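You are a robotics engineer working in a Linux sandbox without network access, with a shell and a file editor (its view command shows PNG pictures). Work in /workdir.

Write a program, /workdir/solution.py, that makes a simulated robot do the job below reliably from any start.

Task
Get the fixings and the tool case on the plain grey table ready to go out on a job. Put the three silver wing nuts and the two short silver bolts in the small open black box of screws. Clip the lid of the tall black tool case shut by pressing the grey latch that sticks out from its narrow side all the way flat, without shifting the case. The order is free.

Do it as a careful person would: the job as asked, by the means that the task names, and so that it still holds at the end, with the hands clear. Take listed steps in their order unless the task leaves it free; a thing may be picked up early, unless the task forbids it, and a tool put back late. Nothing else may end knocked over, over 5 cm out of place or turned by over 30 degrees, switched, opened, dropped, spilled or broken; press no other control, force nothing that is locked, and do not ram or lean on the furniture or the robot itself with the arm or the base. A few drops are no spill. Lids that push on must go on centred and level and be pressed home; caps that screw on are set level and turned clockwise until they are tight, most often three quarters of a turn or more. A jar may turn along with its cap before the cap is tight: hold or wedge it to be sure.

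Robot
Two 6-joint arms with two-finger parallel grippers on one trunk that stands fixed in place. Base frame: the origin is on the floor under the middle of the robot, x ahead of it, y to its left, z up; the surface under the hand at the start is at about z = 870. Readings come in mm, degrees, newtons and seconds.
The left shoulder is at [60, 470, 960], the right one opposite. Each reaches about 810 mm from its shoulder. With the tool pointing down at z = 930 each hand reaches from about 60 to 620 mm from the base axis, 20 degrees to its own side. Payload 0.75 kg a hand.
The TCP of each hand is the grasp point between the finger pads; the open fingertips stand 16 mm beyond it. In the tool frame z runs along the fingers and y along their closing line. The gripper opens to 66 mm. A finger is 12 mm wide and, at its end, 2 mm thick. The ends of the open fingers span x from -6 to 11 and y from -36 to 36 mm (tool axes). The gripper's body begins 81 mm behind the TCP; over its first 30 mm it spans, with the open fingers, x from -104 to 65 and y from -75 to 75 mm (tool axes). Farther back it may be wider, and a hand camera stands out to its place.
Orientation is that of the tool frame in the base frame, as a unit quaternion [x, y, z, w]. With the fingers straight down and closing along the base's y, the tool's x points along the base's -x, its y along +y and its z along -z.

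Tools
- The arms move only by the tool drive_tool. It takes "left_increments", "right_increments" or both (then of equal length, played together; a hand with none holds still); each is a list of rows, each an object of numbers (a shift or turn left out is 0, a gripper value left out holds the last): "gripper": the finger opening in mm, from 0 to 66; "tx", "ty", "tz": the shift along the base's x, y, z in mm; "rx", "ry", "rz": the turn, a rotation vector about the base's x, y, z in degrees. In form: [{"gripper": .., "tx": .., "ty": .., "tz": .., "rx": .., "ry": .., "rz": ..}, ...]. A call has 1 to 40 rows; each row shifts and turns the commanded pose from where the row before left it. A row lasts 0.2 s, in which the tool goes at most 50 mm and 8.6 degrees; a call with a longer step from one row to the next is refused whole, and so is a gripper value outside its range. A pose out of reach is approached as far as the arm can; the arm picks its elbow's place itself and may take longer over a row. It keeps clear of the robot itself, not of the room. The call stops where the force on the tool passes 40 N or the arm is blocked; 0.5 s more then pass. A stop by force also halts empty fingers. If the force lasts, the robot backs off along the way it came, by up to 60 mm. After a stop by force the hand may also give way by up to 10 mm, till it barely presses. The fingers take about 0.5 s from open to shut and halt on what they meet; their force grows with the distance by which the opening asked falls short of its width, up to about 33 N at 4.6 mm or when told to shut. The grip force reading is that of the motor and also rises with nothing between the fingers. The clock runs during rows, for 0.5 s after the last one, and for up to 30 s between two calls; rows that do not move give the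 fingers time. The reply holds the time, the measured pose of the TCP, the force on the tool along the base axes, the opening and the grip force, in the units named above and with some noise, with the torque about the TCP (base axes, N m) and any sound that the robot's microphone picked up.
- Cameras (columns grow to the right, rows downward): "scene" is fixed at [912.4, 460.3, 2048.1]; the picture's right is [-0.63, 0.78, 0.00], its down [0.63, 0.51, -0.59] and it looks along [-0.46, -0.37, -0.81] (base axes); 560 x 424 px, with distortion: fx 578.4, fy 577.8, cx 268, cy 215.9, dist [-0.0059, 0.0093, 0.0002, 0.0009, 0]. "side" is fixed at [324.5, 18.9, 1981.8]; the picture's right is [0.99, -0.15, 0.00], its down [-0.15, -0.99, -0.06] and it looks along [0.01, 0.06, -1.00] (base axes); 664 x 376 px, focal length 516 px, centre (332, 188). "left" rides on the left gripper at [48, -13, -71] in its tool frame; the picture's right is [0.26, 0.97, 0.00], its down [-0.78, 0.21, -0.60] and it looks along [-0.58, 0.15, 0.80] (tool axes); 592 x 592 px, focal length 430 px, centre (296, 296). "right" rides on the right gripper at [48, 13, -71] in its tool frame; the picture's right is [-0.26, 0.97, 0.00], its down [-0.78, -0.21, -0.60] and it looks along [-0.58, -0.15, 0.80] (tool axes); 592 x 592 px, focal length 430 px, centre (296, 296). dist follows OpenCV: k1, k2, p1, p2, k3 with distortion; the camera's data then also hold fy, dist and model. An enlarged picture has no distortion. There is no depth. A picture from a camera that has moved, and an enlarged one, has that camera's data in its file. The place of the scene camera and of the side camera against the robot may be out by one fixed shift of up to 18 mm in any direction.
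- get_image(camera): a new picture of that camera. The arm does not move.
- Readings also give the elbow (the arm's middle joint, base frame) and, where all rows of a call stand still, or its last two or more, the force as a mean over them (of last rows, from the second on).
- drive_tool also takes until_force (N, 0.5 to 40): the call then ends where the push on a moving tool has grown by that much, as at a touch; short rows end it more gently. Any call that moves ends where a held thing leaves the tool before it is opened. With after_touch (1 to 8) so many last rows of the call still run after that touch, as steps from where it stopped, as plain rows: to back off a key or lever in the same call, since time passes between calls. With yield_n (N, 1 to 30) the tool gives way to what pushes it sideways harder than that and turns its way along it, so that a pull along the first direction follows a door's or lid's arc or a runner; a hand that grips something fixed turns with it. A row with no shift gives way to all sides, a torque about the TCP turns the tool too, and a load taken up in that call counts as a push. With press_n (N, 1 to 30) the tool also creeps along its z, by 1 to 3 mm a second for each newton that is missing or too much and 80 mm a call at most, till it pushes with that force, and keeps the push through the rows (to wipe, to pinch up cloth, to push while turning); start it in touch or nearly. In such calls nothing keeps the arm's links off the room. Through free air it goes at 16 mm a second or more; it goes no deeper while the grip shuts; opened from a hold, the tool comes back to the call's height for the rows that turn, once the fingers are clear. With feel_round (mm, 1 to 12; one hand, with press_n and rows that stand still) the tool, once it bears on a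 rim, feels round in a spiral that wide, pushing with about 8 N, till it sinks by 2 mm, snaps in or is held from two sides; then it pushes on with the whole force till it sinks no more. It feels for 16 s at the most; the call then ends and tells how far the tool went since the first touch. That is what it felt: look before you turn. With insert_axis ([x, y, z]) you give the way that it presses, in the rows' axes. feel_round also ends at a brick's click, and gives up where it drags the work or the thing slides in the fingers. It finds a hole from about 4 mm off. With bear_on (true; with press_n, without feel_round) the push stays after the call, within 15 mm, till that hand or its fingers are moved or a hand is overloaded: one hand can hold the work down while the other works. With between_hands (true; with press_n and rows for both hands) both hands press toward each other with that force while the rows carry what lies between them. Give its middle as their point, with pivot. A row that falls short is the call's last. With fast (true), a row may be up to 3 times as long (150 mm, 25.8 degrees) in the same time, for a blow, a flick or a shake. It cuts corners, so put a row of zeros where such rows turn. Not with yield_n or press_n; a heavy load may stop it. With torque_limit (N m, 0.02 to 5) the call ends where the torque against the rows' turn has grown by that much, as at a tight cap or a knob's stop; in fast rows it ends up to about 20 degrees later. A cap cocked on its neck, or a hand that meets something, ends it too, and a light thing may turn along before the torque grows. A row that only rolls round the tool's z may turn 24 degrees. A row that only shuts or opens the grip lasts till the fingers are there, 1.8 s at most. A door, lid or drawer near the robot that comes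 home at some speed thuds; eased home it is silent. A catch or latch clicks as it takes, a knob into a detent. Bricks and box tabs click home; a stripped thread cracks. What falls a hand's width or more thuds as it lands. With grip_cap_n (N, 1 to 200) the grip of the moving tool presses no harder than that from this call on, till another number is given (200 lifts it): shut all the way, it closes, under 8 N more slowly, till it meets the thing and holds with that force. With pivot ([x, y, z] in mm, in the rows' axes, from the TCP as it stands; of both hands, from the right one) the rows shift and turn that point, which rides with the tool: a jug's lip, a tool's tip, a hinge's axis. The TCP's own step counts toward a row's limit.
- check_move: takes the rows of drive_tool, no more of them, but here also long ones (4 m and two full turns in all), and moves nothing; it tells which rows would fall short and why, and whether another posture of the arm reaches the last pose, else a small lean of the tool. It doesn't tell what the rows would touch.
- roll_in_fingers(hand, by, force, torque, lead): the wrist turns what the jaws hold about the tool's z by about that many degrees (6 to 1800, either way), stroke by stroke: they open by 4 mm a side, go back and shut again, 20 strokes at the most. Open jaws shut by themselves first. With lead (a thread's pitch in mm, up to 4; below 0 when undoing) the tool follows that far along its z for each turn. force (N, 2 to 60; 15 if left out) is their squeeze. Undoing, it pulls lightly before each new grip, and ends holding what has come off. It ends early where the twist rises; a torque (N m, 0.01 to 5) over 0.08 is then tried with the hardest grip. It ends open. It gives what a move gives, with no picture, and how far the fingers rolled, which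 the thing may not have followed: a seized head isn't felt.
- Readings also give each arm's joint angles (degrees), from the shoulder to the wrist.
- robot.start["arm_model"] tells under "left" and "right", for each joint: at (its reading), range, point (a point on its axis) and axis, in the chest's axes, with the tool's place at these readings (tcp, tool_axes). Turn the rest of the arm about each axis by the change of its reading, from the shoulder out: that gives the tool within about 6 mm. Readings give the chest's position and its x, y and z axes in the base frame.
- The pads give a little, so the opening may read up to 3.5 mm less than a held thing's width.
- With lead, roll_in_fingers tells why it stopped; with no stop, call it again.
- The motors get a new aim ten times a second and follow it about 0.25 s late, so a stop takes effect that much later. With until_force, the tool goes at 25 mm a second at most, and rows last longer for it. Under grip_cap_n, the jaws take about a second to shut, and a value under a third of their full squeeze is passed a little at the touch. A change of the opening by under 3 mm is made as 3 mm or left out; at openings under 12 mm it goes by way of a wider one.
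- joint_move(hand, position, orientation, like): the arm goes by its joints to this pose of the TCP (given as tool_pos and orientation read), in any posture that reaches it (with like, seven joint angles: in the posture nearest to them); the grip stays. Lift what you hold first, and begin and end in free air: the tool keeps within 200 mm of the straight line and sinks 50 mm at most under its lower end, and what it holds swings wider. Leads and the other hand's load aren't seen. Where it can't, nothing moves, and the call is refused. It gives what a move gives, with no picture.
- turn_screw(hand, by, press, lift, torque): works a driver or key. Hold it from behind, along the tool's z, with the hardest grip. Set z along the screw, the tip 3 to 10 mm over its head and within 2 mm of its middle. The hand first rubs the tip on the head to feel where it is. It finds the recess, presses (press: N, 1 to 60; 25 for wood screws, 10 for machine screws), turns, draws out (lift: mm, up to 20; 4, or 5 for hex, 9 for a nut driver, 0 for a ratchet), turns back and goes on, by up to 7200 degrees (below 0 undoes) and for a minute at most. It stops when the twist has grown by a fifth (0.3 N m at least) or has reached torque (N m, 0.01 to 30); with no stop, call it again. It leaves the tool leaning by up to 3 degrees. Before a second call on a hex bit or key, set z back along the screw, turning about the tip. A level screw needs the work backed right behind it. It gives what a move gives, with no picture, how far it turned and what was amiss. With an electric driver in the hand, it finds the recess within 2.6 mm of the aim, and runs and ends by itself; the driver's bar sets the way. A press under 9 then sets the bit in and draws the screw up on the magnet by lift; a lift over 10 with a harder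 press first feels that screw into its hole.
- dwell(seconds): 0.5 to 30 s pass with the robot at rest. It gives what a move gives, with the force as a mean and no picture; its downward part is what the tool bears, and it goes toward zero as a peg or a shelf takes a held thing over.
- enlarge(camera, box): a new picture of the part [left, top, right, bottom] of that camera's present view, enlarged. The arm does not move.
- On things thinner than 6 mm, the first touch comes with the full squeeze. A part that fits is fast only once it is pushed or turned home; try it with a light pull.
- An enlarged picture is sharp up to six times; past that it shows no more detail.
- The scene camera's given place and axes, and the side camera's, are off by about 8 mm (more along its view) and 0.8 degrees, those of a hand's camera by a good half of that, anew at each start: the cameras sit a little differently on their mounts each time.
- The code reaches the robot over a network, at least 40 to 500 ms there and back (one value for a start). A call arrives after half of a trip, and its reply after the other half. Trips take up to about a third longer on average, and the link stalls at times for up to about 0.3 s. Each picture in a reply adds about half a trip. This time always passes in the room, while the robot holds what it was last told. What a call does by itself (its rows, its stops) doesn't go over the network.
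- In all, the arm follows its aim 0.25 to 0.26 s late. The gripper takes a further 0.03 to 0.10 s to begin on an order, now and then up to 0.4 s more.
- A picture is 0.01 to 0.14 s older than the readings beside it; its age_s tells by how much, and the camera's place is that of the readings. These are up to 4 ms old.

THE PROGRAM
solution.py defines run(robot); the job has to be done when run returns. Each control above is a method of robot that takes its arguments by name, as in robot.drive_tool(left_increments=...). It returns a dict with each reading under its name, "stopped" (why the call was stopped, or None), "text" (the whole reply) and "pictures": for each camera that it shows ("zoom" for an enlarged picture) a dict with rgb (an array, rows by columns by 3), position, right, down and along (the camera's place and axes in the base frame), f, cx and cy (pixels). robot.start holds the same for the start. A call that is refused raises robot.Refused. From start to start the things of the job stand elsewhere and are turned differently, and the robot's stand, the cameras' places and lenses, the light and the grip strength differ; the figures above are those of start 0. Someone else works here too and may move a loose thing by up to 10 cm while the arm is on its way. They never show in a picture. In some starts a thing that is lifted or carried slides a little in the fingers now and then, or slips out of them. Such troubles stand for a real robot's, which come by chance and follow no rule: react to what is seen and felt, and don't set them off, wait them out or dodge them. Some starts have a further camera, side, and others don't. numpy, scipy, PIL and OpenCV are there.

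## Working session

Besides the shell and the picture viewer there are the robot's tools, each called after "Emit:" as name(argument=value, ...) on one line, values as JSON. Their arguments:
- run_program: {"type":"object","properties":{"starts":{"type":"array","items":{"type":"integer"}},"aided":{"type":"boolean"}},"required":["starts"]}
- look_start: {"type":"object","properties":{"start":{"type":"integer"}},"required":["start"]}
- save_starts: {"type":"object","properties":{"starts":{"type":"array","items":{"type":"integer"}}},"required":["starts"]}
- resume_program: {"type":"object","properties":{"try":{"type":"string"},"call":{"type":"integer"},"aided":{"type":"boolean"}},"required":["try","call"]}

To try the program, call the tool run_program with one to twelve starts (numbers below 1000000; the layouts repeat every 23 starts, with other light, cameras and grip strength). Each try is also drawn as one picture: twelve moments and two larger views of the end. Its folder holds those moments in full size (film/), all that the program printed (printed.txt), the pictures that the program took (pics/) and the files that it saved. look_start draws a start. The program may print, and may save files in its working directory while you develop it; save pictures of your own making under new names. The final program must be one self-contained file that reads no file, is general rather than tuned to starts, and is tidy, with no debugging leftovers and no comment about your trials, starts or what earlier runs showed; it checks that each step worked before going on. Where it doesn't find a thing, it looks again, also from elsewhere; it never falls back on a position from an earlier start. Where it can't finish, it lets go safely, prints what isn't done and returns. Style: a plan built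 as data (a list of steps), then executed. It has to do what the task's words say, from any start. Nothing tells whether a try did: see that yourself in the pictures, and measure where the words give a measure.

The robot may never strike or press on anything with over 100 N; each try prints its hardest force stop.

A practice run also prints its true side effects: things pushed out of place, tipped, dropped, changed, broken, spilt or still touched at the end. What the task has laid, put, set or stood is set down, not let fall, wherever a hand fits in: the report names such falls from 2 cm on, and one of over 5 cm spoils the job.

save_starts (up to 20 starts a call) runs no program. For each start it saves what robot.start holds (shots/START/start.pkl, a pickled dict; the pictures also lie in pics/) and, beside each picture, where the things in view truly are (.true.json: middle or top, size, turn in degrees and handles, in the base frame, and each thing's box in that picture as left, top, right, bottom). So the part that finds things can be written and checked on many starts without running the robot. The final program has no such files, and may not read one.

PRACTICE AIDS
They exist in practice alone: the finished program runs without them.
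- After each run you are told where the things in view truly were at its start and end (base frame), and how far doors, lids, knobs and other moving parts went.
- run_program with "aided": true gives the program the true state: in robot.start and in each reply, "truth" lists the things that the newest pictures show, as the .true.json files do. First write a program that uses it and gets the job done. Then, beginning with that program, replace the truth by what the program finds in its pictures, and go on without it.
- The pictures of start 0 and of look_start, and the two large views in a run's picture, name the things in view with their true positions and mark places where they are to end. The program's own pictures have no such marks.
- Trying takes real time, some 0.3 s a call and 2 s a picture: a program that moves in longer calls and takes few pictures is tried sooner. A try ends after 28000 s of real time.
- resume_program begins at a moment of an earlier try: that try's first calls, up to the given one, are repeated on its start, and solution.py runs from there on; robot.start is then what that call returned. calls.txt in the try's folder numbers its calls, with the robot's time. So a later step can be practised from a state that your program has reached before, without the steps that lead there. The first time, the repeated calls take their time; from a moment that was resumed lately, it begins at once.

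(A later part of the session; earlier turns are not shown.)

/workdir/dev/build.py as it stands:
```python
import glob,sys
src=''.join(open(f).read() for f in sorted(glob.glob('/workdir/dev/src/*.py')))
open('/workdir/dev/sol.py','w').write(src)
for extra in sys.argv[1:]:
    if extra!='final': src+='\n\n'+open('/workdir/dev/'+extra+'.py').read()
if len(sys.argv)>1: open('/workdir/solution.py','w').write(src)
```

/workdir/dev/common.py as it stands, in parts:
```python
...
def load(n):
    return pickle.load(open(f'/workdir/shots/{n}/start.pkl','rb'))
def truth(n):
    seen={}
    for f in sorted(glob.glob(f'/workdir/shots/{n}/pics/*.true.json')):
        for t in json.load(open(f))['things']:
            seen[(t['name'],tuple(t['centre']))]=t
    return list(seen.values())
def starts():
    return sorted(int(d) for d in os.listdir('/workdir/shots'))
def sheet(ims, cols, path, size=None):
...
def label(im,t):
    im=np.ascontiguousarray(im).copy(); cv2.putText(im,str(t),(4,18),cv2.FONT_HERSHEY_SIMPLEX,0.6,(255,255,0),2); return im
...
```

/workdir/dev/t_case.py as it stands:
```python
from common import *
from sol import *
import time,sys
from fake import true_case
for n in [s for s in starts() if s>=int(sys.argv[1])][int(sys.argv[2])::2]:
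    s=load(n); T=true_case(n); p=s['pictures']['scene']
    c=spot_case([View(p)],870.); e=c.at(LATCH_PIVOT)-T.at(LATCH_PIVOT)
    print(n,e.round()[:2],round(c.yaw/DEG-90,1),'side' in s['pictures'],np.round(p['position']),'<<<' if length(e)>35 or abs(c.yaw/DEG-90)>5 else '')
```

```bash
cd /workdir/dev; cat src/70_plan.py src/80_job.py
```

```text
# ---------------------------------------------------------------- planning

# Kinds of grasp: their cost, the fingers' turn from the part's long way (degrees), their opening, the height at
# which they cross the part, the widest skew and lean (degrees), and the force.  A part that is taken by its rounded
# ends is held gently, since a hard squeeze would shoot it away if it slipped.
NUT_GRASPS = [(0, 0, 35.0, 4.5, 40, 9, FULL_GRIP), (10, 90, 50.0, 13.0, 20, 9, GENTLE_GRIP)]
BAR_GRASPS = [(0, 0, 30.0, 3.5, 20, 6, FULL_GRIP), (10, 90, 50.0, 3.5, 16, 3, GENTLE_GRIP)]


def first_clear(hand, joints, costs, blocks, margin):
    """The number of the cheapest posture that is comfortable and clear of the blocks, or None."""
    usable = np.flatnonzero(hand.comfortable(joints) & np.isfinite(costs))
    usable = usable[np.argsort(costs[usable])]
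    for first in range(0, len(usable), 50):
        batch = usable[first:first + 50]
        clear = batch[hand.clearance(joints[batch], blocks, WIDE_OPEN) > margin]
        if len(clear):
            return clear[0]
    return None


def viewpoint(hand, blocks, target, heading, tilt, distance, margin, over_fingers):
    """A posture near the wished one that has the target in the picture's middle, or over the fingers."""
    changes = grid(np.arange(-120, 121, 15) * DEG, np.arange(-30, 41, 10) * DEG, [0.8, 1.0, 1.2, 1.5, 1.9])
    axes = attitude(heading + changes[:, 0], tilt + changes[:, 1])
    place, camera_axes = hand.camera_in_tool(hand.mount_error)
    sights = distance * changes[:, 2:] * (axes @ ([0, -0.42 * over_fingers, 1] @ camera_axes))
    joints = hand.inverse(target - sights - axes @ place, axes)
    costs = length(np.c_[changes[:, 0], 2 * changes[:, 1], 2 * np.log(changes[:, 2])])
    rays = target - np.linspace(0, 1, 30)[:, None, None] * sights
    for block in blocks:
        if block.distance(target) > 1:
            costs[block.distance(rays).min(0) < 0] = np.inf
    best = first_clear(hand, joints, costs, blocks, margin)
    if best is None:
        raise Trouble("there is no place to look from")
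    return joints[best]


def route(hand, goal, blocks, margin, opening, held):
    """Joint vectors that lead to the goal and keep clear of the blocks."""
    start, shares = hand.joints, np.linspace(0, 1, 15)[:, None, None]
    ends = hand.clearance(np.array([start, goal]), blocks, opening, held)
    needed = np.minimum(margin, np.r_[ends[0] + 40 * shares.ravel(), ends[1] + 40 * shares.ravel()[::-1]] - 2)

    def shortfall(vias):
        joints = np.concatenate([start + shares * (vias - start), vias + shares * (goal - vias)])
        return np.maximum(needed[:, None] - hand.clearance(joints, blocks, opening, held), 0).max(0)

    if shortfall((start + goal)[None] / 2)[0] == 0:
        return [goal]
    places, axes = hand.forward(np.linspace(start, goal, 5))
    lifts = grid([-140, -70, 0], [-70, 0, 70, 140], [0, 60, 130]) * [1, np.sign(hand.shoulder[1]), 1]
    vias = hand.inverse(places + lifts[:, None], np.broadcast_to(axes, (len(lifts), 5, 3, 3))).reshape(-1, 6)
    vias = vias[hand.comfortable(vias)]
    vias = vias[np.argsort(length(vias - start) + length(vias - goal))]
    for first in range(0, len(vias), 10):
        clear = np.flatnonzero(shortfall(vias[first:first + 10]) == 0)
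        if len(clear):
            return [vias[first + clear[0]], goal]
    raise Trouble("there is no clear way for the arm")


@dataclass
class Approach:
    """A straight way in along the tool's axis, which ends with the fingertips at a point."""
    tip: np.ndarray
    axes: np.ndarray
    opening: float
    force: float = FULL_GRIP
    cost: float = np.inf

    def above(self, height):
        """The point on the way in that lies this much higher than its end."""
        return self.tip + height * self.axes[..., 2] / self.axes[..., 2, 2:]


def plan_push(hand, case, tips):
    """The tool's axes with which the shut fingertips can go through these points at the latch."""
    choices = grid(np.arange(-20, 51, 5) * DEG, np.arange(45, 91, 5) * DEG)
    axes = attitude(case.yaw + np.pi + choices[:, 0], choices[:, 1])
    pushes = hand.tip_joints(tips, axes[:, None])
    costs = length(choices - [22 * DEG, 70 * DEG]) + np.maximum(hand.reach(pushes).max(1) - 540, 0) / 100
    costs[~hand.comfortable(pushes).all(1) | (hand.clearance(pushes[:, -1], case.blocks()[:2], 0.0) < 4)] = np.inf
    if not np.isfinite(costs.min()):
        raise Trouble("the latch is out of reach")
    return axes[costs.argmin()]


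def cheapest(hand, ways, costs, blocks, held=NOTHING):
    """Of many approaches, the one that best combines a low cost with room to the blocks."""
    joints = np.array([hand.tip_joints(ways.above(height), ways.axes) for height in (0.0, 32.0, CARRY_HEIGHT)])
    costs = costs + np.maximum(hand.reach(joints).max(0) - 540, 0) / 25 + length(joints[-1] - hand.joints) / 10
    usable = np.flatnonzero(hand.comfortable(joints).all(0) & np.isfinite(costs))
    usable = usable[np.argsort(costs[usable])]
    best = ways
    for first in range(0, len(usable), 200):
        batch = usable[first:first + 200]
        if costs[batch[0]] + 4 > best.cost:
            break
        clear = hand.clearance(joints[:, batch], blocks, ways.opening, held).min(0)
        totals = np.where(clear > 1, costs[batch] + 30 / np.clip(clear - 0.5, 0.5, 25), np.inf)
        if totals.min() < best.cost:
            number = batch[totals.argmin()]
            best = replace(ways, tip=ways.tip[number], axes=ways.axes[number], cost=totals.min())
    return best


def plan_grasp(hand, part, blocks):
    """An approach that ends with the open fingers on the table at the part's sides, or else at its ends."""
    grasps, kinds = [], NUT_GRASPS if part.upright_nut else BAR_GRASPS
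    for cost, facing, opening, height, widest_skew, widest_lean, force in kinds:
        flip, skew, tilt, lean = grid([facing, facing + 180], np.linspace(-widest_skew, widest_skew, 9),
                                      np.arange(-45, 49, 3), np.linspace(-widest_lean, widest_lean, 7)).T
        axes = attitude(part.yaw + (flip + skew) * DEG, tilt * DEG, lean * DEG)
        lowest = ((finger_points(opening) - FINGERTIP) @ axes[:, 2].T).min(0)
        tips = Approach(part.at([0, 0, height]), axes, opening).above(-lowest[:, None] - height)
        costs = cost + 3 * (skew / widest_skew) ** 2 + (tilt / 25) ** 2 + 3 * np.abs(lean / widest_lean)
        costs[((hand.body - FINGERTIP) @ axes[:, 2].T).min(0) - lowest < 8] = np.inf
        grasps.append(cheapest(hand, Approach(tips, axes, opening, force), costs, blocks))
    grasp = min(grasps, key=lambda way: way.cost)
    if np.isinf(grasp.cost):
        raise Trouble("the hand finds no way to the part")
    return grasp


def held_points(grasp, part):
    """The corners of the gripped part in the tool's frame."""
    return (part.at(grid([-21, 21], [-5, 5], [0, 15])) - grasp.tip) @ grasp.axes + FINGERTIP


def plan_release(hand, box, held, opening, stowed, blocks):
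    """An approach that ends with the held part low in the box, beside or on the ones stowed before."""
    slot, heap = 18 * (stowed % 3 - 1), 14 if stowed else 6
    heading, skew, tilt, lean, along, gap = grid(np.arange(0, 360, 90), [-12, 0, 12], np.arange(-25, 26, 5),
                                                 np.arange(-21, 22, 7), [-18, 0, 18], [0, 7, 15]).T
    axes = attitude(box.yaw + (heading + skew) * DEG, tilt * DEG, lean * DEG)
    mouths = box.at(np.c_[along, np.zeros_like(along), np.full_like(along, BOX_HEIGHT - 6)])
    lowest = ((np.vstack([held, finger_points(opening)]) - FINGERTIP) @ axes[:, 2].T).min(0)
    tips = Approach(mouths, axes, opening).above((BOX_FLOOR + heap + gap - lowest - BOX_HEIGHT + 6)[:, None])
    costs = (skew / 10) ** 2 + (tilt / 20) ** 2 + (lean / 15) ** 2 + np.abs(along - slot) / 8 + (gap / 3) ** 2
    walls = [Block(box.at(np.r_[side * (BOX_RIM / 2 + 20), BOX_HEIGHT / 2]),
                   np.r_[np.where(side, 40, BOX_RIM + 80), BOX_HEIGHT + 8], box.yaw)
             for side in np.array([[1, 0], [-1, 0], [0, 1], [0, -1]])]
    release = cheapest(hand, Approach(tips, axes, opening), costs, walls + blocks, held)
    if np.isinf(release.cost):
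        raise Trouble("the hand finds no way into the box")
    return release


# ---------------------------------------------------------------- the job

# Looks at the table: the target in the case's frame, the heading from facing the latch, the tilt, the distance.
TABLE_LOOKS = [
    ([540, 150, 0], -45 * DEG, -10 * DEG, 400),
    ([420, 120, 0], -45 * DEG, -30 * DEG, 370),
    ([350, 0, 0], -15 * DEG, -20 * DEG, 370),
    ([480, 30, 0], 25 * DEG, -20 * DEG, 340),
    ([420, 80, 0], 140 * DEG, -25 * DEG, 400),
    ([330, 140, 0], 150 * DEG, -30 * DEG, 370),
    ([270, 0, 0], 70 * DEG, -5 * DEG, 330),
    ([260, 110, 0], 25 * DEG, -10 * DEG, 340),
]
BOX_LOOKS = [([0, 0, 30], heading * DEG, 0 * DEG, 330) for heading in (-50, 40, 130)]
LATCH_LOOKS = [
    ([160, -10, 170], 35 * DEG, 30 * DEG, 290),
    ([160, -20, 185], -5 * DEG, 45 * DEG, 270),
]


class Job:
    """What is known of the things, and the steps that are done to them."""

    def __init__(self, robot):
        self.robot = robot
        self.table = TABLE_HEIGHT
        self.hands = Hand(robot, "left"), Hand(robot, "right")
        self.case = self.box = self.hand = self.helper = None
        self.parts, self.tried = [], []
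        self.margin = 70.0
        self.way_out = None
        self.grasp, self.held = None, NOTHING
        self.stowed = 0

    # What stands in the way

    def far_side(self):
        """1 or -1: which way along the case's own y axis leads away from the robot."""
        return np.sign(level(self.case.yaw + np.pi / 2) @ self.case.foot)

    def fixtures(self):
        """The case, and room for the equipment that stands beyond the table."""
        beyond = [Thing(self.case.at([0, self.far_side() * (CASE_SIZE[1] / 2 + gap + 400), 0]), self.case.yaw)
                  .block([3000, 800, height]) for gap, height in ((8, 68), (50, 125))]
        return self.case.blocks() + beyond

    def box_blocks(self):
        return [self.box.block([*BOX_FOOT, BOX_HEIGHT / 2]), self.box.block([*BOX_RIM + 6, BOX_HEIGHT])]

    def obstacles(self):
        """All that the arm must clear as it travels; the box may stand anywhere on the table."""
        return self.fixtures() + [Block(self.table * UP, np.array([4000, 4000, 2 * BOX_HEIGHT]))]

    # Moving and looking

    def travel(self, hand, goal, opening=None):
        widest = max(hand.opening, opening or 0)
        if hand.follow(route(hand, goal, self.obstacles(), min(self.margin, 40.0), widest, self.held), opening=opening):
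            raise Trouble(hand.reply["stopped"])

    def park(self, hand):
        self.travel(hand, hand.inverse(hand.shoulder + [150, 0, 190], attitude(0, 0)), WIDE_OPEN)

    def look_from(self, looks, origin=None):
        views, laden = [], len(self.held) > 0
        for target, heading, tilt, distance in looks:
            goal = viewpoint(self.hand, self.obstacles(), (origin or self.case).at(target),
                             self.case.yaw + np.pi + heading, tilt, distance, max(self.margin, 40.0), laden)
            self.travel(self.hand, goal, None if laden else WIDE_OPEN)
            views.append(self.hand.look())
        return views

    def look_over_table(self, attempt):
        """Pictures of the whole table; after a second attempt they are taken from other sides."""
        veer = 35 * DEG * (attempt // 2) * (-1) ** attempt
        return self.look_from([(target, heading + veer, *rest) for target, heading, *rest in TABLE_LOOKS])

    def table_chart(self):
        return Chart(self.case.at([420, -40 * self.far_side(), 0]), 290, 1.0)

    def parts_in(self, views, chart):
        """The parts that the views show on the table, whose far edge glints like a bolt and is left out for them."""
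        screens = [block.grown(3) for block in self.case.blocks() + self.box_blocks()]
        across, (near, far) = self.far_side() * level(self.case.yaw + np.pi / 2), TABLE_EDGES
        return [part for part in find_parts(views, chart, screens)
                if near < (part.foot - self.case.foot) @ across < far - (0 if part.upright_nut else EDGE_GLARE)]

    def locate_box(self, views):
        box = find_box(views, self.table_chart())
        if box is None:
            raise Trouble("the box of screws was not seen")
        self.box = box

    def take_stock(self, views):
        self.locate_box(views)
        least = FAINT_SCORE if self.stowed < PART_COUNT else SURE_SCORE
        self.parts = sorted((part for part in self.parts_in(views, self.table_chart()) if part.score > least),
                            key=self.promise, reverse=True)

    def promise(self, part):
        """Sure parts go first, bolts before nuts since they lie flatter, and places tried before go last."""
        tries = sum(length(foot - part.foot) < 10 for foot in self.tried)
        return (part.score + 0.5 * (part.score > SURE_SCORE and not part.upright_nut)) * 0.65 ** tries

    def back_out(self):
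        if self.way_out is not None:
            tip, axes = self.way_out
            self.way_out = None
            self.hand.go(tip, axes)
            if self.hand.tip[2] < tip[2] - 12:
                self.hand.go(tip, axes)

    def check_held(self):
        if not self.hand.holding:
            self.held = NOTHING
            raise Trouble("the part is not in the fingers")

    def let_go(self):
        """Get the hand into free air, and set down what it still holds where that came from."""
        hand = self.hand
        self.back_out()
        if len(self.held) and hand.holding:
            self.way_out = self.grasp.above(CARRY_HEIGHT), self.grasp.axes
            self.travel(hand, hand.tip_joints(*self.way_out))
            hand.go(self.grasp.above(BOX_HEIGHT + 10), self.grasp.axes)
            hand.ease(self.grasp.above(4.0), self.grasp.axes)
            hand.set_fingers(self.grasp.opening)
            self.back_out()
        self.held = NOTHING

    # Steps

    def find_case(self, attempt):
        """Look with the scene camera; the second time with the hands drawn back, and from the side as well."""
        cameras = ["scene"]
        if attempt:
            cameras += {"side"} & set(self.robot.start["pictures"])
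            for hand in self.hands:
                hand.draw_back()
        views = [View(self.robot.get_image(camera=camera)["pictures"][camera]) for camera in cameras]
        self.case = spot_case(views, self.table)
        self.hand, self.helper = self.hands if self.case.foot[1] < 0 else self.hands[::-1]

    def park_helper(self, attempt):
        if self.helper.clearance(self.helper.joints, self.case.blocks(), WIDE_OPEN) < 100:
            self.helper.draw_back()
        self.park(self.helper)

    def survey(self, attempt):
        if attempt:
            self.park(self.hand)
            self.find_case(attempt)
        views = self.look_over_table(attempt) + self.look_from(LATCH_LOOKS)
        calibrate(self.hand, views, Chart(self.case.at([330, 120 * self.far_side(), 0]), 420, 0.8))
        self.table += table_rise(views, self.table_chart())
        self.case.foot[2] = self.table
        self.case, _ = refine_case(self.case, views)
        self.take_stock(views)
        self.margin = 25.0

    def push_latch(self, tips, retreat, opening):
        """Push through points, of which the first two lie in free air; then draw back and measure the latch."""
        hand = self.hand
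        axes = plan_push(hand, self.case, tips)
        self.travel(hand, hand.tip_joints(tips[0], axes), 0.0)
        self.way_out = tips[0], axes
        hand.go(tips[1], axes)
        for stretch in (tips[2:], tips[-1:], tips[-1:]):
            stopped = hand.follow(hand.tip_joints(stretch, axes), step=5.0)
            self.way_out = hand.tip + 60 * retreat, axes
            if stopped:
                raise Trouble("the latch does not give")
            if (hand.tip - tips[-1]) @ level(self.case.yaw) < 1:
                break
        self.back_out()
        self.case.opening = opening
        views = self.look_from(LATCH_LOOKS)
        self.case = measure_latch(self.case, views) or refine_case(self.case, views)[0]

    def swing_latch(self, attempt):
        """Swing the latch along its arc until its face shows against the case, where it can be measured closely."""
        arc = [self.case.on_latch(angle, LATCH_PRESS_RADIUS, LATCH_TOUCH - 2 * attempt)
               for angle in np.linspace(LATCH_WIDEST + 8 * DEG, LATCH_AJAR, 12)]
        outward = level(self.case.yaw)
        self.push_latch(np.array([arc[0] + 50 * outward, *arc]), outward, LATCH_AJAR)
        if self.case.opening > 2 * LATCH_AJAR:
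            raise Trouble("the latch still stands wide open")

    def press_latch(self, attempt):
        """Press on a slant toward the latch's free end, which draws the lid shut so that the hook can take."""
        flat = self.case.on_latch(0.0, LATCH_PRESS_RADIUS - 2, LATCH_TOUCH - 2 * attempt)
        slant = level(self.case.yaw - 40 * DEG)
        self.push_latch(flat + np.outer([90, 45, 20, 0], slant), slant, 0.0)
        if self.case.opening > LATCH_FLAT + attempt * DEG:
            raise Trouble("the latch is not flat")

    def pick(self, part, trusted):
        hand = self.hand
        self.tried.append(part.foot)
        loose = self.box_blocks() + [other.block(PART_SIZE) for other in self.parts[:PART_COUNT - self.stowed - 1]]
        grasp = plan_grasp(hand, part, loose + [block.grown(3) for block in self.fixtures()])
        self.travel(hand, hand.tip_joints(grasp.above(CARRY_HEIGHT), grasp.axes), grasp.opening)
        self.way_out = grasp.above(CARRY_HEIGHT), grasp.axes
        hand.go(grasp.above(BOX_HEIGHT + 12), grasp.axes)
        near = [seen for seen in self.parts_in([hand.look()], Chart(part.foot, 60, 0.5))
                if length(seen.foot - part.foot) < 8 and abs(wrap(seen.yaw - part.yaw, np.pi)) < 20 * DEG]
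        if near:
            grasp.tip = grasp.tip + near[0].foot - part.foot
            part.foot = near[0].foot
        elif not trusted:
            raise Trouble("the part is no longer where it was seen")
        hand.go(grasp.above(28), grasp.axes, step=8.0)
        for depth in (1, 4, 7):
            hand.ease(grasp.above(-depth), grasp.axes)
            if hand.pressure > 0:
                break
        if hand.tip[2] - grasp.tip[2] > 7:
            raise Trouble("the fingers did not get down to the table")
        grasp.tip = hand.tip
        hand.relax()
        hand.shut(grasp.force)
        self.grasp, self.held = grasp, held_points(grasp, part)
        self.check_held()
        self.back_out()
        self.check_held()

    def box_has_moved(self):
        """Find the box anew; returns whether it stands elsewhere than it was thought to."""
        place = self.box.foot
        self.locate_box(self.look_from(BOX_LOOKS, self.box))
        return length(self.box.foot - place) > 8

    def carry_to_box(self, opening):
        """Bring the part just over the box, and see that this still stands there; returns the way in."""
        hand, sure = self.hand, False
        for _ in range(4):
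            release = plan_release(hand, self.box, self.held, opening, self.stowed, self.fixtures())
            self.travel(hand, hand.tip_joints(release.above(CARRY_HEIGHT), release.axes))
            self.check_held()
            self.way_out = release.above(CARRY_HEIGHT), release.axes
            hand.go(release.above(BOX_HEIGHT + 8), release.axes, step=8.0)
            seen = refine_box(self.box, [hand.look()])
            if seen or sure:
                release.tip = release.tip + (seen or self.box).foot - self.box.foot
                return release
            self.back_out()
            sure = not self.box_has_moved()
        raise Trouble("the box was not seen under the hand")

    def put_in_box(self):
        hand = self.hand
        release = self.carry_to_box(max(hand.opening + 8, 14.0))
        self.check_held()
        if any(hand.ease(release.above(height), release.axes) > 6 for height in (46, 22)):
            raise Trouble("the part did not get into the box")
        if hand.ease(release.tip, release.axes) > 3:
            hand.go(hand.tip - 4 * release.axes[:, 2], release.axes, step=8.0)
        hand.set_fingers(release.opening)
        hand.go(release.above(26), release.axes, step=8.0)
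        hand.shut(FULL_GRIP)
        if hand.holding:
            raise Trouble("the part stayed in the fingers")
        self.held = NOTHING
        self.back_out()
        if not refine_box(self.box, [hand.look()]) and self.box_has_moved():
            raise Trouble("the box is not where the part was put")
        self.stowed += 1

    def stow_part(self, attempt):
        fresh = attempt > 0 or not self.parts
        if fresh:
            self.take_stock(self.look_over_table(attempt))
        if not self.parts:
            raise Trouble("no more wing nuts or bolts were seen on the table")
        self.pick(self.parts.pop(0), fresh)
        self.put_in_box()

    def check_table(self, attempt):
        self.take_stock(self.look_over_table(attempt))
        if self.parts:
            self.pick(self.parts.pop(0), True)
            self.put_in_box()
            raise Trouble("a part was still on the table")

    def withdraw(self, attempt):
        self.park(self.hand)


@dataclass
class Step:
    what: str
    action: callable
    tries: int
    needed_for_the_rest: bool = False


PLAN = [
    Step("find the tool case", Job.find_case, 2, True),
    Step("move the idle hand aside", Job.park_helper, 2, True),
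    Step("survey the table", Job.survey, 3, True),
    Step("swing the latch most of the way", Job.swing_latch, 2),
    Step("press the latch flat", Job.press_latch, 3),
    *[Step(f"put part {number + 1} of {PART_COUNT} in the box", Job.stow_part, 5) for number in range(PART_COUNT)],
    Step("see that no part is left on the table", Job.check_table, 4),
    Step("draw the hand back", Job.withdraw, 2),
]


def carry_out(job, step):
    """Try a step until it works; returns what was amiss in the end, or None."""
    setbacks = (Trouble, job.robot.Refused, ValueError, cv2.error)
    for attempt in range(step.tries):
        try:
            return step.action(job, attempt)
        except setbacks as trouble:
            amiss = str(trouble)
        try:
            job.let_go()
        except setbacks as trouble:
            amiss += f"; {trouble}"
    return amiss


def run(robot):
    job = Job(robot)
    for number, step in enumerate(PLAN):
        amiss = carry_out(job, step)
        if amiss:
            print(f"Not done: {step.what} ({amiss}).")
            if step.needed_for_the_rest:
                print("Not begun:", "; ".join(later.what for later in PLAN[number + 1:]))
                return
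```

```bash
cd /workdir/dev; cat src/40_calib.py src/60_things.py; cat fake.py common.py
```

```text
# ---------------------------------------------------------------- calibration

def features(view, chart):
    """Features of the view on the chart: their places there, their rays and their descriptions."""
    free = cv2.erode(chart.draw(view, view.free), np.ones((15, 15), np.uint8)) > 0.99
    light = np.log(chart.draw(view, cv2.GaussianBlur(view.grey, (0, 0), 0.6)) + 20)
    detail = light - cv2.GaussianBlur(light, (0, 0), 8)
    image = np.uint8(128 + 127 * detail / np.sqrt(detail ** 2 + 0.1))
    sift = cv2.SIFT_create(contrastThreshold=0.015)
    points = {point.pt: point for point in sift.detect(image, free.astype(np.uint8))}.values()
    points = sorted(points, key=lambda point: -point.response)[:1500]
    for point in points:
        point.angle = 0
    points, looks = sift.compute(image, points)
    places = chart.at(np.reshape([point.pt for point in points], (-1, 2)) - 0.25)
    return places, view.rays(places), looks


def matched_rays(views, chart):
    """Features that pairs of views share: the views' numbers, and the rays in their cameras' axes."""
    found, matches = [features(view, chart) for view in views], []
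    for i, j in itertools.combinations(range(len(views)), 2):
        (places, rays, looks), (other_places, other_rays, other_looks) = found[i], found[j]
        if min(len(places), len(other_places)) > 2:
            unlike = cdist(looks, other_looks) + 1e3 * (cdist(places, other_places) > 110)
            best, second = np.partition(unlike, 1)[:, :2].T
            partner = unlike.argmin(1)
            good = (best < 0.75 * np.minimum(second, 400)) & (unlike.argmin(0)[partner] == np.arange(len(best)))
            matches += [np.r_[i, j, a, b] for a, b in zip(rays[good], other_rays[partner[good]])]
    matches = np.reshape(matches, (-1, 8))
    return matches[:, 0].astype(int), matches[:, 1].astype(int), matches[:, 2:5], matches[:, 5:]


def fingertip_corners(opening):
    return np.array([[FINGERTIP_CORNER, sign * opening / 2, FINGERTIP[2]] for sign in (-1, 1)])


def fingertip_pixels(hand, views):
    """Where the fingertips' near corners show.  The fingers are what stays dark in every view."""
    lightest = cv2.GaussianBlur(np.sort([view.grey for view in views], 0)[-2], (0, 0), 0.7)
    corners, zoom, half, pixels = fingertip_corners(views[0].opening), 4, 70, []
    for corner in corners:
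        guess = hand.in_picture(corner, np.zeros(6))
        behind = hand.in_picture(corner + [[2, 4 * np.sign(corner[1]), -12], [-10, 0, 0]], np.zeros(6)) - guess
        outward = -(behind / length(behind)[:, None]).sum(0)
        left, top = np.round(guess).astype(int) - half
        patch = cv2.resize(lightest[top:top + 2 * half, left:left + 2 * half], None, fx=zoom, fy=zoom)
        dark = patch < (np.percentile(patch, 2) + np.percentile(patch, 75)) / 2
        labels, _ = ndimage.label(dark)
        rows, columns = np.nonzero(labels == 1 + np.argmax(np.bincount(labels[dark])[1:]))
        farthest = np.argmax(columns * outward[0] + rows * outward[1])
        pixels.append((np.array([columns[farthest], rows[farthest]]) + 0.5) / zoom - 0.5 + [left, top])
    return np.array(pixels)


def calibrate(hand, views, chart):
    """Fit the joints' offsets and the camera's mount so that matched rays meet and the fingertips fit."""
    first, second, first_rays, second_rays = matched_rays(views, chart)
    corners, corner_pixels = fingertip_corners(views[0].opening), fingertip_pixels(hand, views)
    doubt = np.r_[JOINT_DOUBT, MOUNT_DOUBT]

    def misses(values):
        offsets, error = np.split(values * doubt, 2)
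        places, axes = map(np.array, zip(*[hand.camera_pose(view, offsets, error) for view in views]))
        a, b = np.einsum("ni,nij->nj", first_rays, axes[first]), np.einsum("ni,nij->nj", second_rays, axes[second])
        base = places[second] - places[first]
        lines = np.c_[np.einsum("nij,nj->ni", axes[second, :2], np.cross(base, a)),
                      np.einsum("nij,nj->ni", axes[first, :2], np.cross(base, b))]
        rays = views[0].focal[0] * (np.cross(base, a) * b).sum(1) / (length(lines) + 1e-9)
        return np.r_[rays, (hand.in_picture(corners, error) - corner_pixels).ravel(), values]

    values, count = np.zeros(12), len(first)
    for spread in np.geomspace(12, 0.6, 16):
        now = misses(values)
        slopes = np.array([(misses(values + 1e-3 * unit) - now) / 1e-3 for unit in np.eye(12)]).T
        weights = np.r_[0.7 / (1 + (now[:count] / spread) ** 2) / max(spread, 1), np.full(4, 1.5), np.ones(12)]
        values = values - np.linalg.lstsq(slopes * weights[:, None], now * weights, rcond=None)[0]
    now = np.abs(misses(values))
    if (now[:count] < 1).sum() < 60 or now[count:count + 4].max() > 4:
        raise Trouble("the hand camera could not be calibrated")
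    hand.offsets, hand.mount_error = np.split(values * doubt, 2)
    for view in views:
        hand.correct(view)


# ---------------------------------------------------------------- finding the box and the parts

def soften(image, spread):
    return cv2.GaussianBlur(image.astype(np.float32), (0, 0), spread)


def narrow_light(image, chart):
    """What stands out light in spots and lines of a few millimetres' width."""
    width = 2 * int(3.5 / chart.pitch) + 1
    return cv2.morphologyEx(image, cv2.MORPH_TOPHAT, np.ones((width, width), np.uint8))


def unhidden(view, blocks):
    """The view's free pixels, less those that show one of the blocks."""
    free = view.free.copy()
    for block in blocks:
        points = block.sides(25.0)[0]
        corners = block.centre + grid(*[[-0.5, 0.5]] * 3) * block.size @ turn(2, block.yaw).T
        points = np.vstack([points, corners])
        points = points[(points - view.position) @ view.axes[2] > 30]
        if len(points) > 2:
            cv2.fillConvexPoly(free, cv2.convexHull(np.round(view.project(points)).astype(np.int32)), 0.0)
    return free


def rim_points(box, spacing=3.0, outset=0.0):
    """Points along the four sides of the box's rim, a side to a row."""
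    along = np.linspace(-0.42, 0.42, int(BOX_RIM[0] / spacing))
    sides = np.array([grid(along, [-0.5]), grid(along, [0.5]), grid([-0.5], along), grid([0.5], along)])
    return box.at(np.concatenate([sides * (BOX_RIM + 2 * outset), np.full((4, len(along), 1), BOX_HEIGHT)], -1))


def rim_light(views, chart):
    """How much each place at the rim's height looks like a thin, pale, yellowish line; and where it is seen."""
    lights = sightings = 0
    for view in views:
        rgb = chart.draw(view, view.rgb, BOX_HEIGHT).astype(np.float32)
        line = narrow_light(np.log(soften(1.5 * rgb[..., 1] - 0.5 * rgb[..., 2], 0.5).clip(0) + 15), chart)
        seen = chart.draw(view, view.free, BOX_HEIGHT) > 0.99
        lights += soften(np.minimum(line, 0.5) * 2 * seen, 1 / chart.pitch)
        sightings += soften(seen, 1 / chart.pitch)
    return lights / np.maximum(sightings, 1) - 0.12 * np.minimum(sightings, 1), np.minimum(sightings, 1)


def refine_box(box, views, least=0.1):
    """The box fitted to the part of its rim that the views show; None if it does not stand about there."""
    chart = Chart(box.foot, 75, 0.7)
    light, seen = rim_light(views, chart)
    shown = values_at(seen, chart, rim_points(box)) > 0.9

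    def moved(step):
        return Thing(box.at([step[0], step[1], 0]), box.yaw + step[2] / 50)

    def shine(step, outset=0.0):
        return values_at(light, chart, rim_points(moved(step), outset=outset)) * shown

    def misfit(step):
        return 4e-4 * step @ step - shine(step).mean()

    step = min(grid(np.arange(-6, 7, 1.5), np.arange(-6, 7, 1.5), [-2, 0, 2]), key=misfit)
    step = optimize.minimize(misfit, step, method="Nelder-Mead",
                             options=dict(initial_simplex=step + np.eye(4, 3, -1), xatol=0.1)).x
    across = np.array([shine(step, outset).sum(1) for outset in range(-4, 5)]) / np.maximum(shown.sum(1), 1)
    ridges = (across[2:-2] - (across[:-4] + across[4:]) / 2).max(0)[shown.mean(1) > 0.25]
    return moved(step) if (ridges > least).sum() >= max(len(ridges) - 1, 2) and length(step) < 9 else None


def find_box(views, chart):
    """The box, found by its pale rim anywhere on the chart, or None."""
    light, size = rim_light(views, chart)[0], 2 * int(BOX_RIM[0] * 0.6 / chart.pitch) + 1
    fits = []
    for yaw in np.arange(0, 180, 3) * DEG:
        sides = []
        for side in rim_points(Thing(np.zeros(3), yaw), 2.0):
            kernel = np.zeros((size, size), np.float32)
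            columns, rows = np.round(side[:, :2] / chart.pitch + size // 2).astype(int).T
            np.add.at(kernel, (rows, columns), 1 / len(side))
            sides.append(cv2.filter2D(light, -1, kernel, borderType=cv2.BORDER_CONSTANT))
        scores = np.sort(sides, 0)[:3].mean(0)
        fits.append((scores.max(), Thing(chart.at(np.unravel_index(scores.argmax(), scores.shape)[::-1]), yaw)))
    return refine_box(max(fits, key=lambda fit: fit[0])[1], views, 0.04)


def contrast(view, free, chart, rise):
    """How much lighter than its surroundings each place at this height is; and where it is seen."""
    grey = chart.draw(view, view.grey, rise)
    seen = cv2.erode(chart.draw(view, free, rise), np.ones((3, 3), np.uint8)) > 0.99
    if seen.any():
        grey[~seen] = np.median(grey[seen])
    ground = cv2.medianBlur(grey.astype(np.uint8), 2 * int(14 / chart.pitch) + 1).astype(np.float32)
    return np.log((grey + 15) / (ground + 15)) * seen, seen.astype(np.float32)


def table_rise(views, chart):
    """How far above the chart the views' patterns agree best: that is where the table's top lies."""
    patterns = []
    for view in views:
        light = np.log(view.grey + 15)
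        detail = soften(light, 1.0) - soften(light, 4.0)
        patterns.append(detail / np.sqrt(soften(detail ** 2, 6.0) + 1e-4) * view.free)

    def discord(rise):
        drawn = np.array([chart.draw(view, pattern, rise) for view, pattern in zip(views, patterns)])
        return (drawn ** 2).sum() - (drawn.sum(0) ** 2).sum()

    coarse = min(np.arange(-39.0, 40.0, 3.0), key=discord)
    return optimize.minimize_scalar(discord, bounds=(coarse - 3, coarse + 3), options=dict(xatol=0.2)).x


def values_at(image, chart, points):
    pixels = np.moveaxis(chart.pixels(points), -1, 0)[::-1]
    return ndimage.map_coordinates(image, pixels, order=1)


def peaks(scores, chart, least):
    """The scores that are the highest within a part's reach and pass the least, with their places."""
    rows, columns = np.nonzero((scores > least) & (scores == ndimage.maximum_filter(scores, int(24 / chart.pitch))))
    return list(zip(scores[rows, columns], chart.at(np.c_[columns, rows])))


def steepness(view, chart):
    sight = view.position - chart.at(grid(*[np.arange(chart.size)] * 2)[:, ::-1])
    return (sight[:, 2] / length(sight)).reshape(chart.size, chart.size).astype(np.float32)


def find_nuts(views, frees, chart):
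    """Wing nuts that stand upright: a light ring round a dark hole, with a light wing to either side."""
    steps = np.arange(-int(8.5 / chart.pitch), int(8.5 / chart.pitch) + 1) * chart.pitch
    radius = np.hypot(steps, steps[:, None])
    disc = np.float32(radius < 8.5)
    ring = soften(np.select([radius < NUT_HOLE, radius < NUT_HUB], [-1.0, 1.0], -0.2), 0.6 / chart.pitch)
    ring = (ring - ring[disc > 0].mean()) * disc
    ring /= np.linalg.norm(ring)
    glints, votes, weights = [], 0, 0
    for view, free in zip(views, frees):
        light, seen = contrast(view, free, chart, NUT_HUB_HEIGHT)
        light = soften(light, 0.5 / chart.pitch)
        spread = cv2.filter2D(light ** 2, -1, disc) - cv2.filter2D(light, -1, disc) ** 2 / disc.sum()
        weight = cv2.erode(seen, np.uint8(radius < NUT_HUB)) * steepness(view, chart) ** 4
        votes += weight * cv2.filter2D(light, -1, ring) / np.sqrt(spread + 0.06 ** 2 * disc.sum())
        weights += weight
        glints.append(soften(narrow_light(light, chart), 0.8 / chart.pitch))
    nuts, yaws = [], np.arange(0, 360, 2) * DEG
    for score, foot in peaks(votes / np.maximum(weights, 0.15), chart, 0.42):
        tips, shine = foot + NUT_WING * level(yaws) + NUT_WING_HEIGHT * UP, 0
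        for view, glint in zip(views, glints):
            above = view.position[2] - foot[2]
            drawn = view.position + (tips - view.position) * (above - NUT_HUB_HEIGHT) / (above - NUT_WING_HEIGHT)
            on_ring = length((drawn - foot)[:, :2]) < NUT_HUB + 2
            shine += np.where(on_ring, 0.08, np.minimum(values_at(glint, chart, drawn), 0.3))
        shine = np.sqrt(shine + 0.02).reshape(2, -1).sum(0)
        nuts.append(Part(foot, yaws[ndimage.gaussian_filter1d(shine, 2, mode="wrap").argmax()], score, True))
    return nuts


def find_bars(views, frees, chart):
    """Bolts, and nuts that lie on their side: short streaks of light and shade on plain ground."""
    layers, glints = [], []
    for view, free in zip(views, frees):
        light, seen = contrast(view, free, chart, BOLT_HEIGHT)
        light, unseen = soften(light, 0.4 / chart.pitch), (seen < 1) | (steepness(view, chart) < 0.3)
        layers.append(np.ma.array(soften(np.minimum(np.abs(light), 0.2) / 0.2, 1.3 / chart.pitch), mask=unseen))
        glints.append(np.ma.array(np.clip(light - 0.06, 0, 0.2) / 0.2, mask=unseen))
    fused, glint = np.ma.median(np.ma.stack(layers), 0), np.ma.stack(glints).mean(0).filled(0)
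    busy, beside = fused.filled(0), fused.filled(0.3)
    beyond = ndimage.maximum_filter(fused.filled(0.5), int(7 / chart.pitch))
    rows, columns = np.nonzero(busy > 0.25)
    places = chart.at(np.c_[columns, rows])
    probes = [(busy, grid(np.linspace(-12, 12, 5), [0], [0])), (beyond, grid([-27, 27], [0], [0])),
              (beside, grid([-12, 0, 12], [-13, 13], [0]))]
    scores, turns = np.zeros((2,) + busy.shape)
    for yaw in np.arange(0, 180, 6) * DEG:
        shaft, ends, sides = (values_at(image, chart, places + (offsets @ turn(2, yaw).T)[:, None])
                              for image, offsets in probes)
        score = (shaft.min(0) + shaft.mean(0)) / 2 - ends.mean(0) - sides.mean(0)
        better = score > scores[rows, columns]
        scores[rows[better], columns[better]], turns[rows[better], columns[better]] = score[better], yaw
    bars, spots = [], grid(np.arange(-22, 23), np.arange(-8, 9), [0]).reshape(45, 17, 3)
    for score, foot in peaks(scores, chart, FAINT_SCORE):
        bar = Part(foot, values_at(turns, chart, foot[None])[0], score)
        for _ in range(3):
            weights = np.clip(values_at(busy, chart, bar.at(spots)) - 0.2, 1e-6, 0.15)
            middles, filled = weights @ spots[0, :, 1] / weights.sum(1), np.minimum(weights.sum(1), 0.6)
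            slope, side = np.polyfit(spots[:, 0, 0], middles, 1, w=filled)
            bar = Part(bar.at([filled @ spots[:, 0, 0] / filled.sum(), side, 0]), bar.yaw + slope, score)
        bar.score *= min(values_at(glint, chart, bar.at(spots[5:-5, 4:-4])).mean() / 0.08, 1)
        if bar.score > FAINT_SCORE:
            bars.append(bar)
    return bars


def find_parts(views, chart, blocks):
    """The wing nuts and bolts that the views show on the chart, the surest first."""
    frees = [unhidden(view, blocks) for view in views]
    parts = []
    for found in (find_nuts(views, frees, chart), find_bars(views, frees, chart)):
        for part in sorted(found, key=lambda part: -part.score):
            if all(length(part.foot - other.foot) > (20 if other.upright_nut else 12) for other in parts):
                parts.append(part)
    return parts
# offline kinematic stand-in: only for checking planners (no pictures of its own)
from common import *
import sol
from sol import *
class Fake:
    class Refused(Exception): pass
    def __init__(s,n):
        s.start=load(n); s.r={k:v for k,v in s.start.items() if k not in('pictures','arm_model')}; s.rows=0; s.calls=0
    def drive_tool(s,left_increments=None,right_increments=None,**k):
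        s.calls+=1; r=dict(s.r,stopped=None)
        for h,rows in(('left',left_increments),('right',right_increments)):
            for row in rows or []:
                s.rows+=1
                r[h+'_tool_pos']=np.array(r[h+'_tool_pos'])+[row.get(a,0) for a in('tx','ty','tz')]
                r[h+'_orientation']=(Rotation.from_rotvec([row.get(a,0) for a in('rx','ry','rz')],degrees=True)*Rotation.from_quat(r[h+'_orientation'])).as_quat()
                if 'gripper' in row: r[h+'_gripper_width']=row['gripper']
        s.r=r; return r
    def get_image(s,camera): return {'pictures':{camera:s.start['pictures'][camera]}}
sol.JOINT_BAND[:]=0; sol.BAND_PER_REACH[:]=0; sol.SAG_PER_REACH[:]=0
def true_case(n):
    T=[t for t in truth(n) if t['name']=='black tool case'][0]
    return Case(np.array([T['centre'][0]+25,T['centre'][1]-4,870.]),np.pi/2,70*DEG)
def true_parts(n): return [Part(np.array(t['centre'][:2]+[870.]),t['yaw']*DEG,1,t['name']=='wing nut') for t in truth(n) if t['name'] in('wing nut','short hex bolt')]
def true_box(n): return [Thing(np.array(t['centre'][:2]+[870.]),t['yaw']*DEG) for t in truth(n) if t['name']=='box of wood screws'][0]
import pickle, json, glob, os, numpy as np, cv2
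def load(n):
    return pickle.load(open(f'/workdir/shots/{n}/start.pkl','rb'))
def truth(n):
    seen={}
    for f in sorted(glob.glob(f'/workdir/shots/{n}/pics/*.true.json')):
        for t in json.load(open(f))['things']:
            seen[(t['name'],tuple(t['centre']))]=t
    return list(seen.values())
def starts():
    return sorted(int(d) for d in os.listdir('/workdir/shots'))
def sheet(ims, cols, path, size=None):
    if size is None: size=(max(i.shape[1] for i in ims),max(i.shape[0] for i in ims))
    rows=(len(ims)+cols-1)//cols
    S=np.zeros((rows*size[1],cols*size[0],3),np.uint8)
    for k,i in enumerate(ims):
        s=min(size[0]/i.shape[1],size[1]/i.shape[0])
        if abs(s-1)>1e-3: i=cv2.resize(i,(int(i.shape[1]*s),int(i.shape[0]*s)),interpolation=cv2.INTER_AREA if s<1 else cv2.INTER_CUBIC)
        S[k//cols*size[1]:k//cols*size[1]+i.shape[0],k%cols*size[0]:k%cols*size[0]+i.shape[1]]=i
    cv2.imwrite(path,S[...,::-1])
def label(im,t):
    im=np.ascontiguousarray(im).copy(); cv2.putText(im,str(t),(4,18),cv2.FONT_HERSHEY_SIMPLEX,0.6,(255,255,0),2); return im
def call_pics(run):
    "call number in dbg.txt -> picture"
    calls=[int(l.split()[0]) for l in open(f'/workdir/runs/{run}/dbg.txt') if 'get_image' in l and l.split()[0].isdigit()]
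    files=[f for f in sorted(glob.glob(f'/workdir/runs/{run}/pics/*.png'),key=lambda f:int(os.path.basename(f).split('_')[0])) if not os.path.basename(f).startswith('000')]
    return dict(zip(calls,files))
def show(run,calls,cols=4,size=400):
    P=call_pics(run); sheet([label(cv2.imread(P[n])[...,::-1],n) for n in calls],cols,'/workdir/view/a.png',(size,size))
```

```bash
cd /workdir/dev; python3 build.py; (python3 t_case.py 0 0 > a.txt 2>&1 &) ; time python3 t_case.py 0 1 > b.txt 2>&1; sleep 20; cat a.txt b.txt | wc -l; grep -h '<<<' a.txt b.txt; grep -h Error a.txt b.txt
```

```text
152
4 [22. 32.] -2.2 True [1106.  786. 2276.] <<<
201 [  8. -37.] -0.5 True [ 861.  736. 1880.] <<<
303 [-286.  -53.] -266.7 True [1112. -114. 1582.] <<<
440 [ 6. 14.] -8.2 True [ 528.  596. 1508.] <<<
448 [-23.  33.] 1.4 True [-547.  463. 1764.] <<<
470 [38. -4.] -7.8 True [ 602.  731. 1942.] <<<
1 [-8. 35.] 1.6 True [ 532.  691. 1547.] <<<
7 [23. 37.] -0.9 True [ 668.  411. 1674.] <<<
200 [29. 34.] -2.2 True [ 922.  703. 1675.] <<<
210 [35. 28.] -0.3 True [ 921.  282. 1557.] <<<
223 [  8. -16.] -6.4 True [ 631.  460. 1592.] <<<
237 [36. 13.] -1.6 True [1126.  533. 1692.] <<<
406 [32. 29.] -0.3 True [ 880.  238. 1548.] <<<
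414 [-40.   6.] 0.6 True [-313.  260. 1634.] <<<
461 [-33.  17.] 1.5 True [-364.  287. 1599.] <<<
477 [25. 29.] -2.3 True [ 639.  542. 1672.] <<<
real	1m38.416s
user	1m24.021s
sys	0m10.594s
```

```bash
cd /workdir/dev; python3 - <<'E'
from common import *
import collections
ys=collections.Counter()
for n in starts():
    T=[t for t in truth(n) if t['name']=='black tool case']
    if not T: print(n,'none'); continue
    T=T[0]; ys[(round(T['yaw']),)]+=1
    if n<23: print(n,T['centre'],T['yaw'])
print(ys)
E
```

```text
0 [445.0, -186.0, 1090.0] 90.0
1 [445.0, -186.0, 1090.0] 90.0
2 [445.0, -186.0, 1090.0] 90.0
3 [445.0, -286.0, 1090.0] 90.0
4 [495.0, -286.0, 1090.0] 90.0
5 [445.0, -186.0, 1090.0] 90.0
6 [445.0, -186.0, 1090.0] 90.0
7 [445.0, -236.0, 1090.0] 90.0
8 [445.0, -236.0, 1090.0] 90.0
9 [395.0, -286.0, 1090.0] 90.0
10 [395.0, -286.0, 1090.0] 90.0
11 [445.0, -286.0, 1090.0] 90.0
12 [445.0, -286.0, 1090.0] 90.0
13 [395.0, -286.0, 1090.0] 90.0
14 [445.0, -186.0, 1090.0] 90.0
15 [445.0, -286.0, 1090.0] 90.0
16 [445.0, -236.0, 1090.0] 90.0
17 [445.0, -236.0, 1090.0] 90.0
18 [445.0, -236.0, 1090.0] 90.0
19 [445.0, -236.0, 1090.0] 90.0
20 [445.0, -186.0, 1090.0] 90.0
21 [445.0, -236.0, 1090.0] 90.0
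22 [445.0, -186.0, 1090.0] 90.0
Counter({(90,): 151, (87,): 1})
```

```bash
cd /workdir/dev; cat draw.py; python3 - <<'E'
from common import *
for n in starts():
    T=[t for t in truth(n) if t['name']=='black tool case'][0]
    if round(T['yaw'])!=90: print(n,T)
ims=[label(load(n)['pictures']['scene']['rgb'],n) for n in (303,440,470,223,4,414)]
sheet(ims,3,'/workdir/view/a.png',(560,424))
E
```

```text
from common import *
from sol import *
def draw_block(im,view,b,col=(0,255,0)):
    c=grid([-.5,.5],[-.5,.5],[-.5,.5]); P=b.centre+(c*b.size)@turn(2,b.yaw).T
    for i in range(8):
        for j in range(i):
            if np.abs(c[i]-c[j]).sum()==1:
                L=P[i]+np.linspace(0,1,20)[:,None]*(P[j]-P[i]); L=L[(L-view.position)@view.axes[2]>20]
                if len(L)>1: cv2.polylines(im,[np.round(view.project(L)*8).astype(np.int32)],False,col,1,cv2.LINE_AA,3)
    return im
def draw_case(im,view,c,col=(0,255,0)):
    for b in c.blocks(): draw_block(im,view,b,col)
    return im
470 {'name': 'black tool case', 'centre': [401.0, -283.0, 1090.0], 'size': [328.0, 130.0, 441.0], 'yaw': 87.0, 'tilt': 0, 'foot_top_z': [870.0, 1311.0], 'handles': [[406.0, -288.0, 1300.0]], 'box': [0, 37, 261, 269]}
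```

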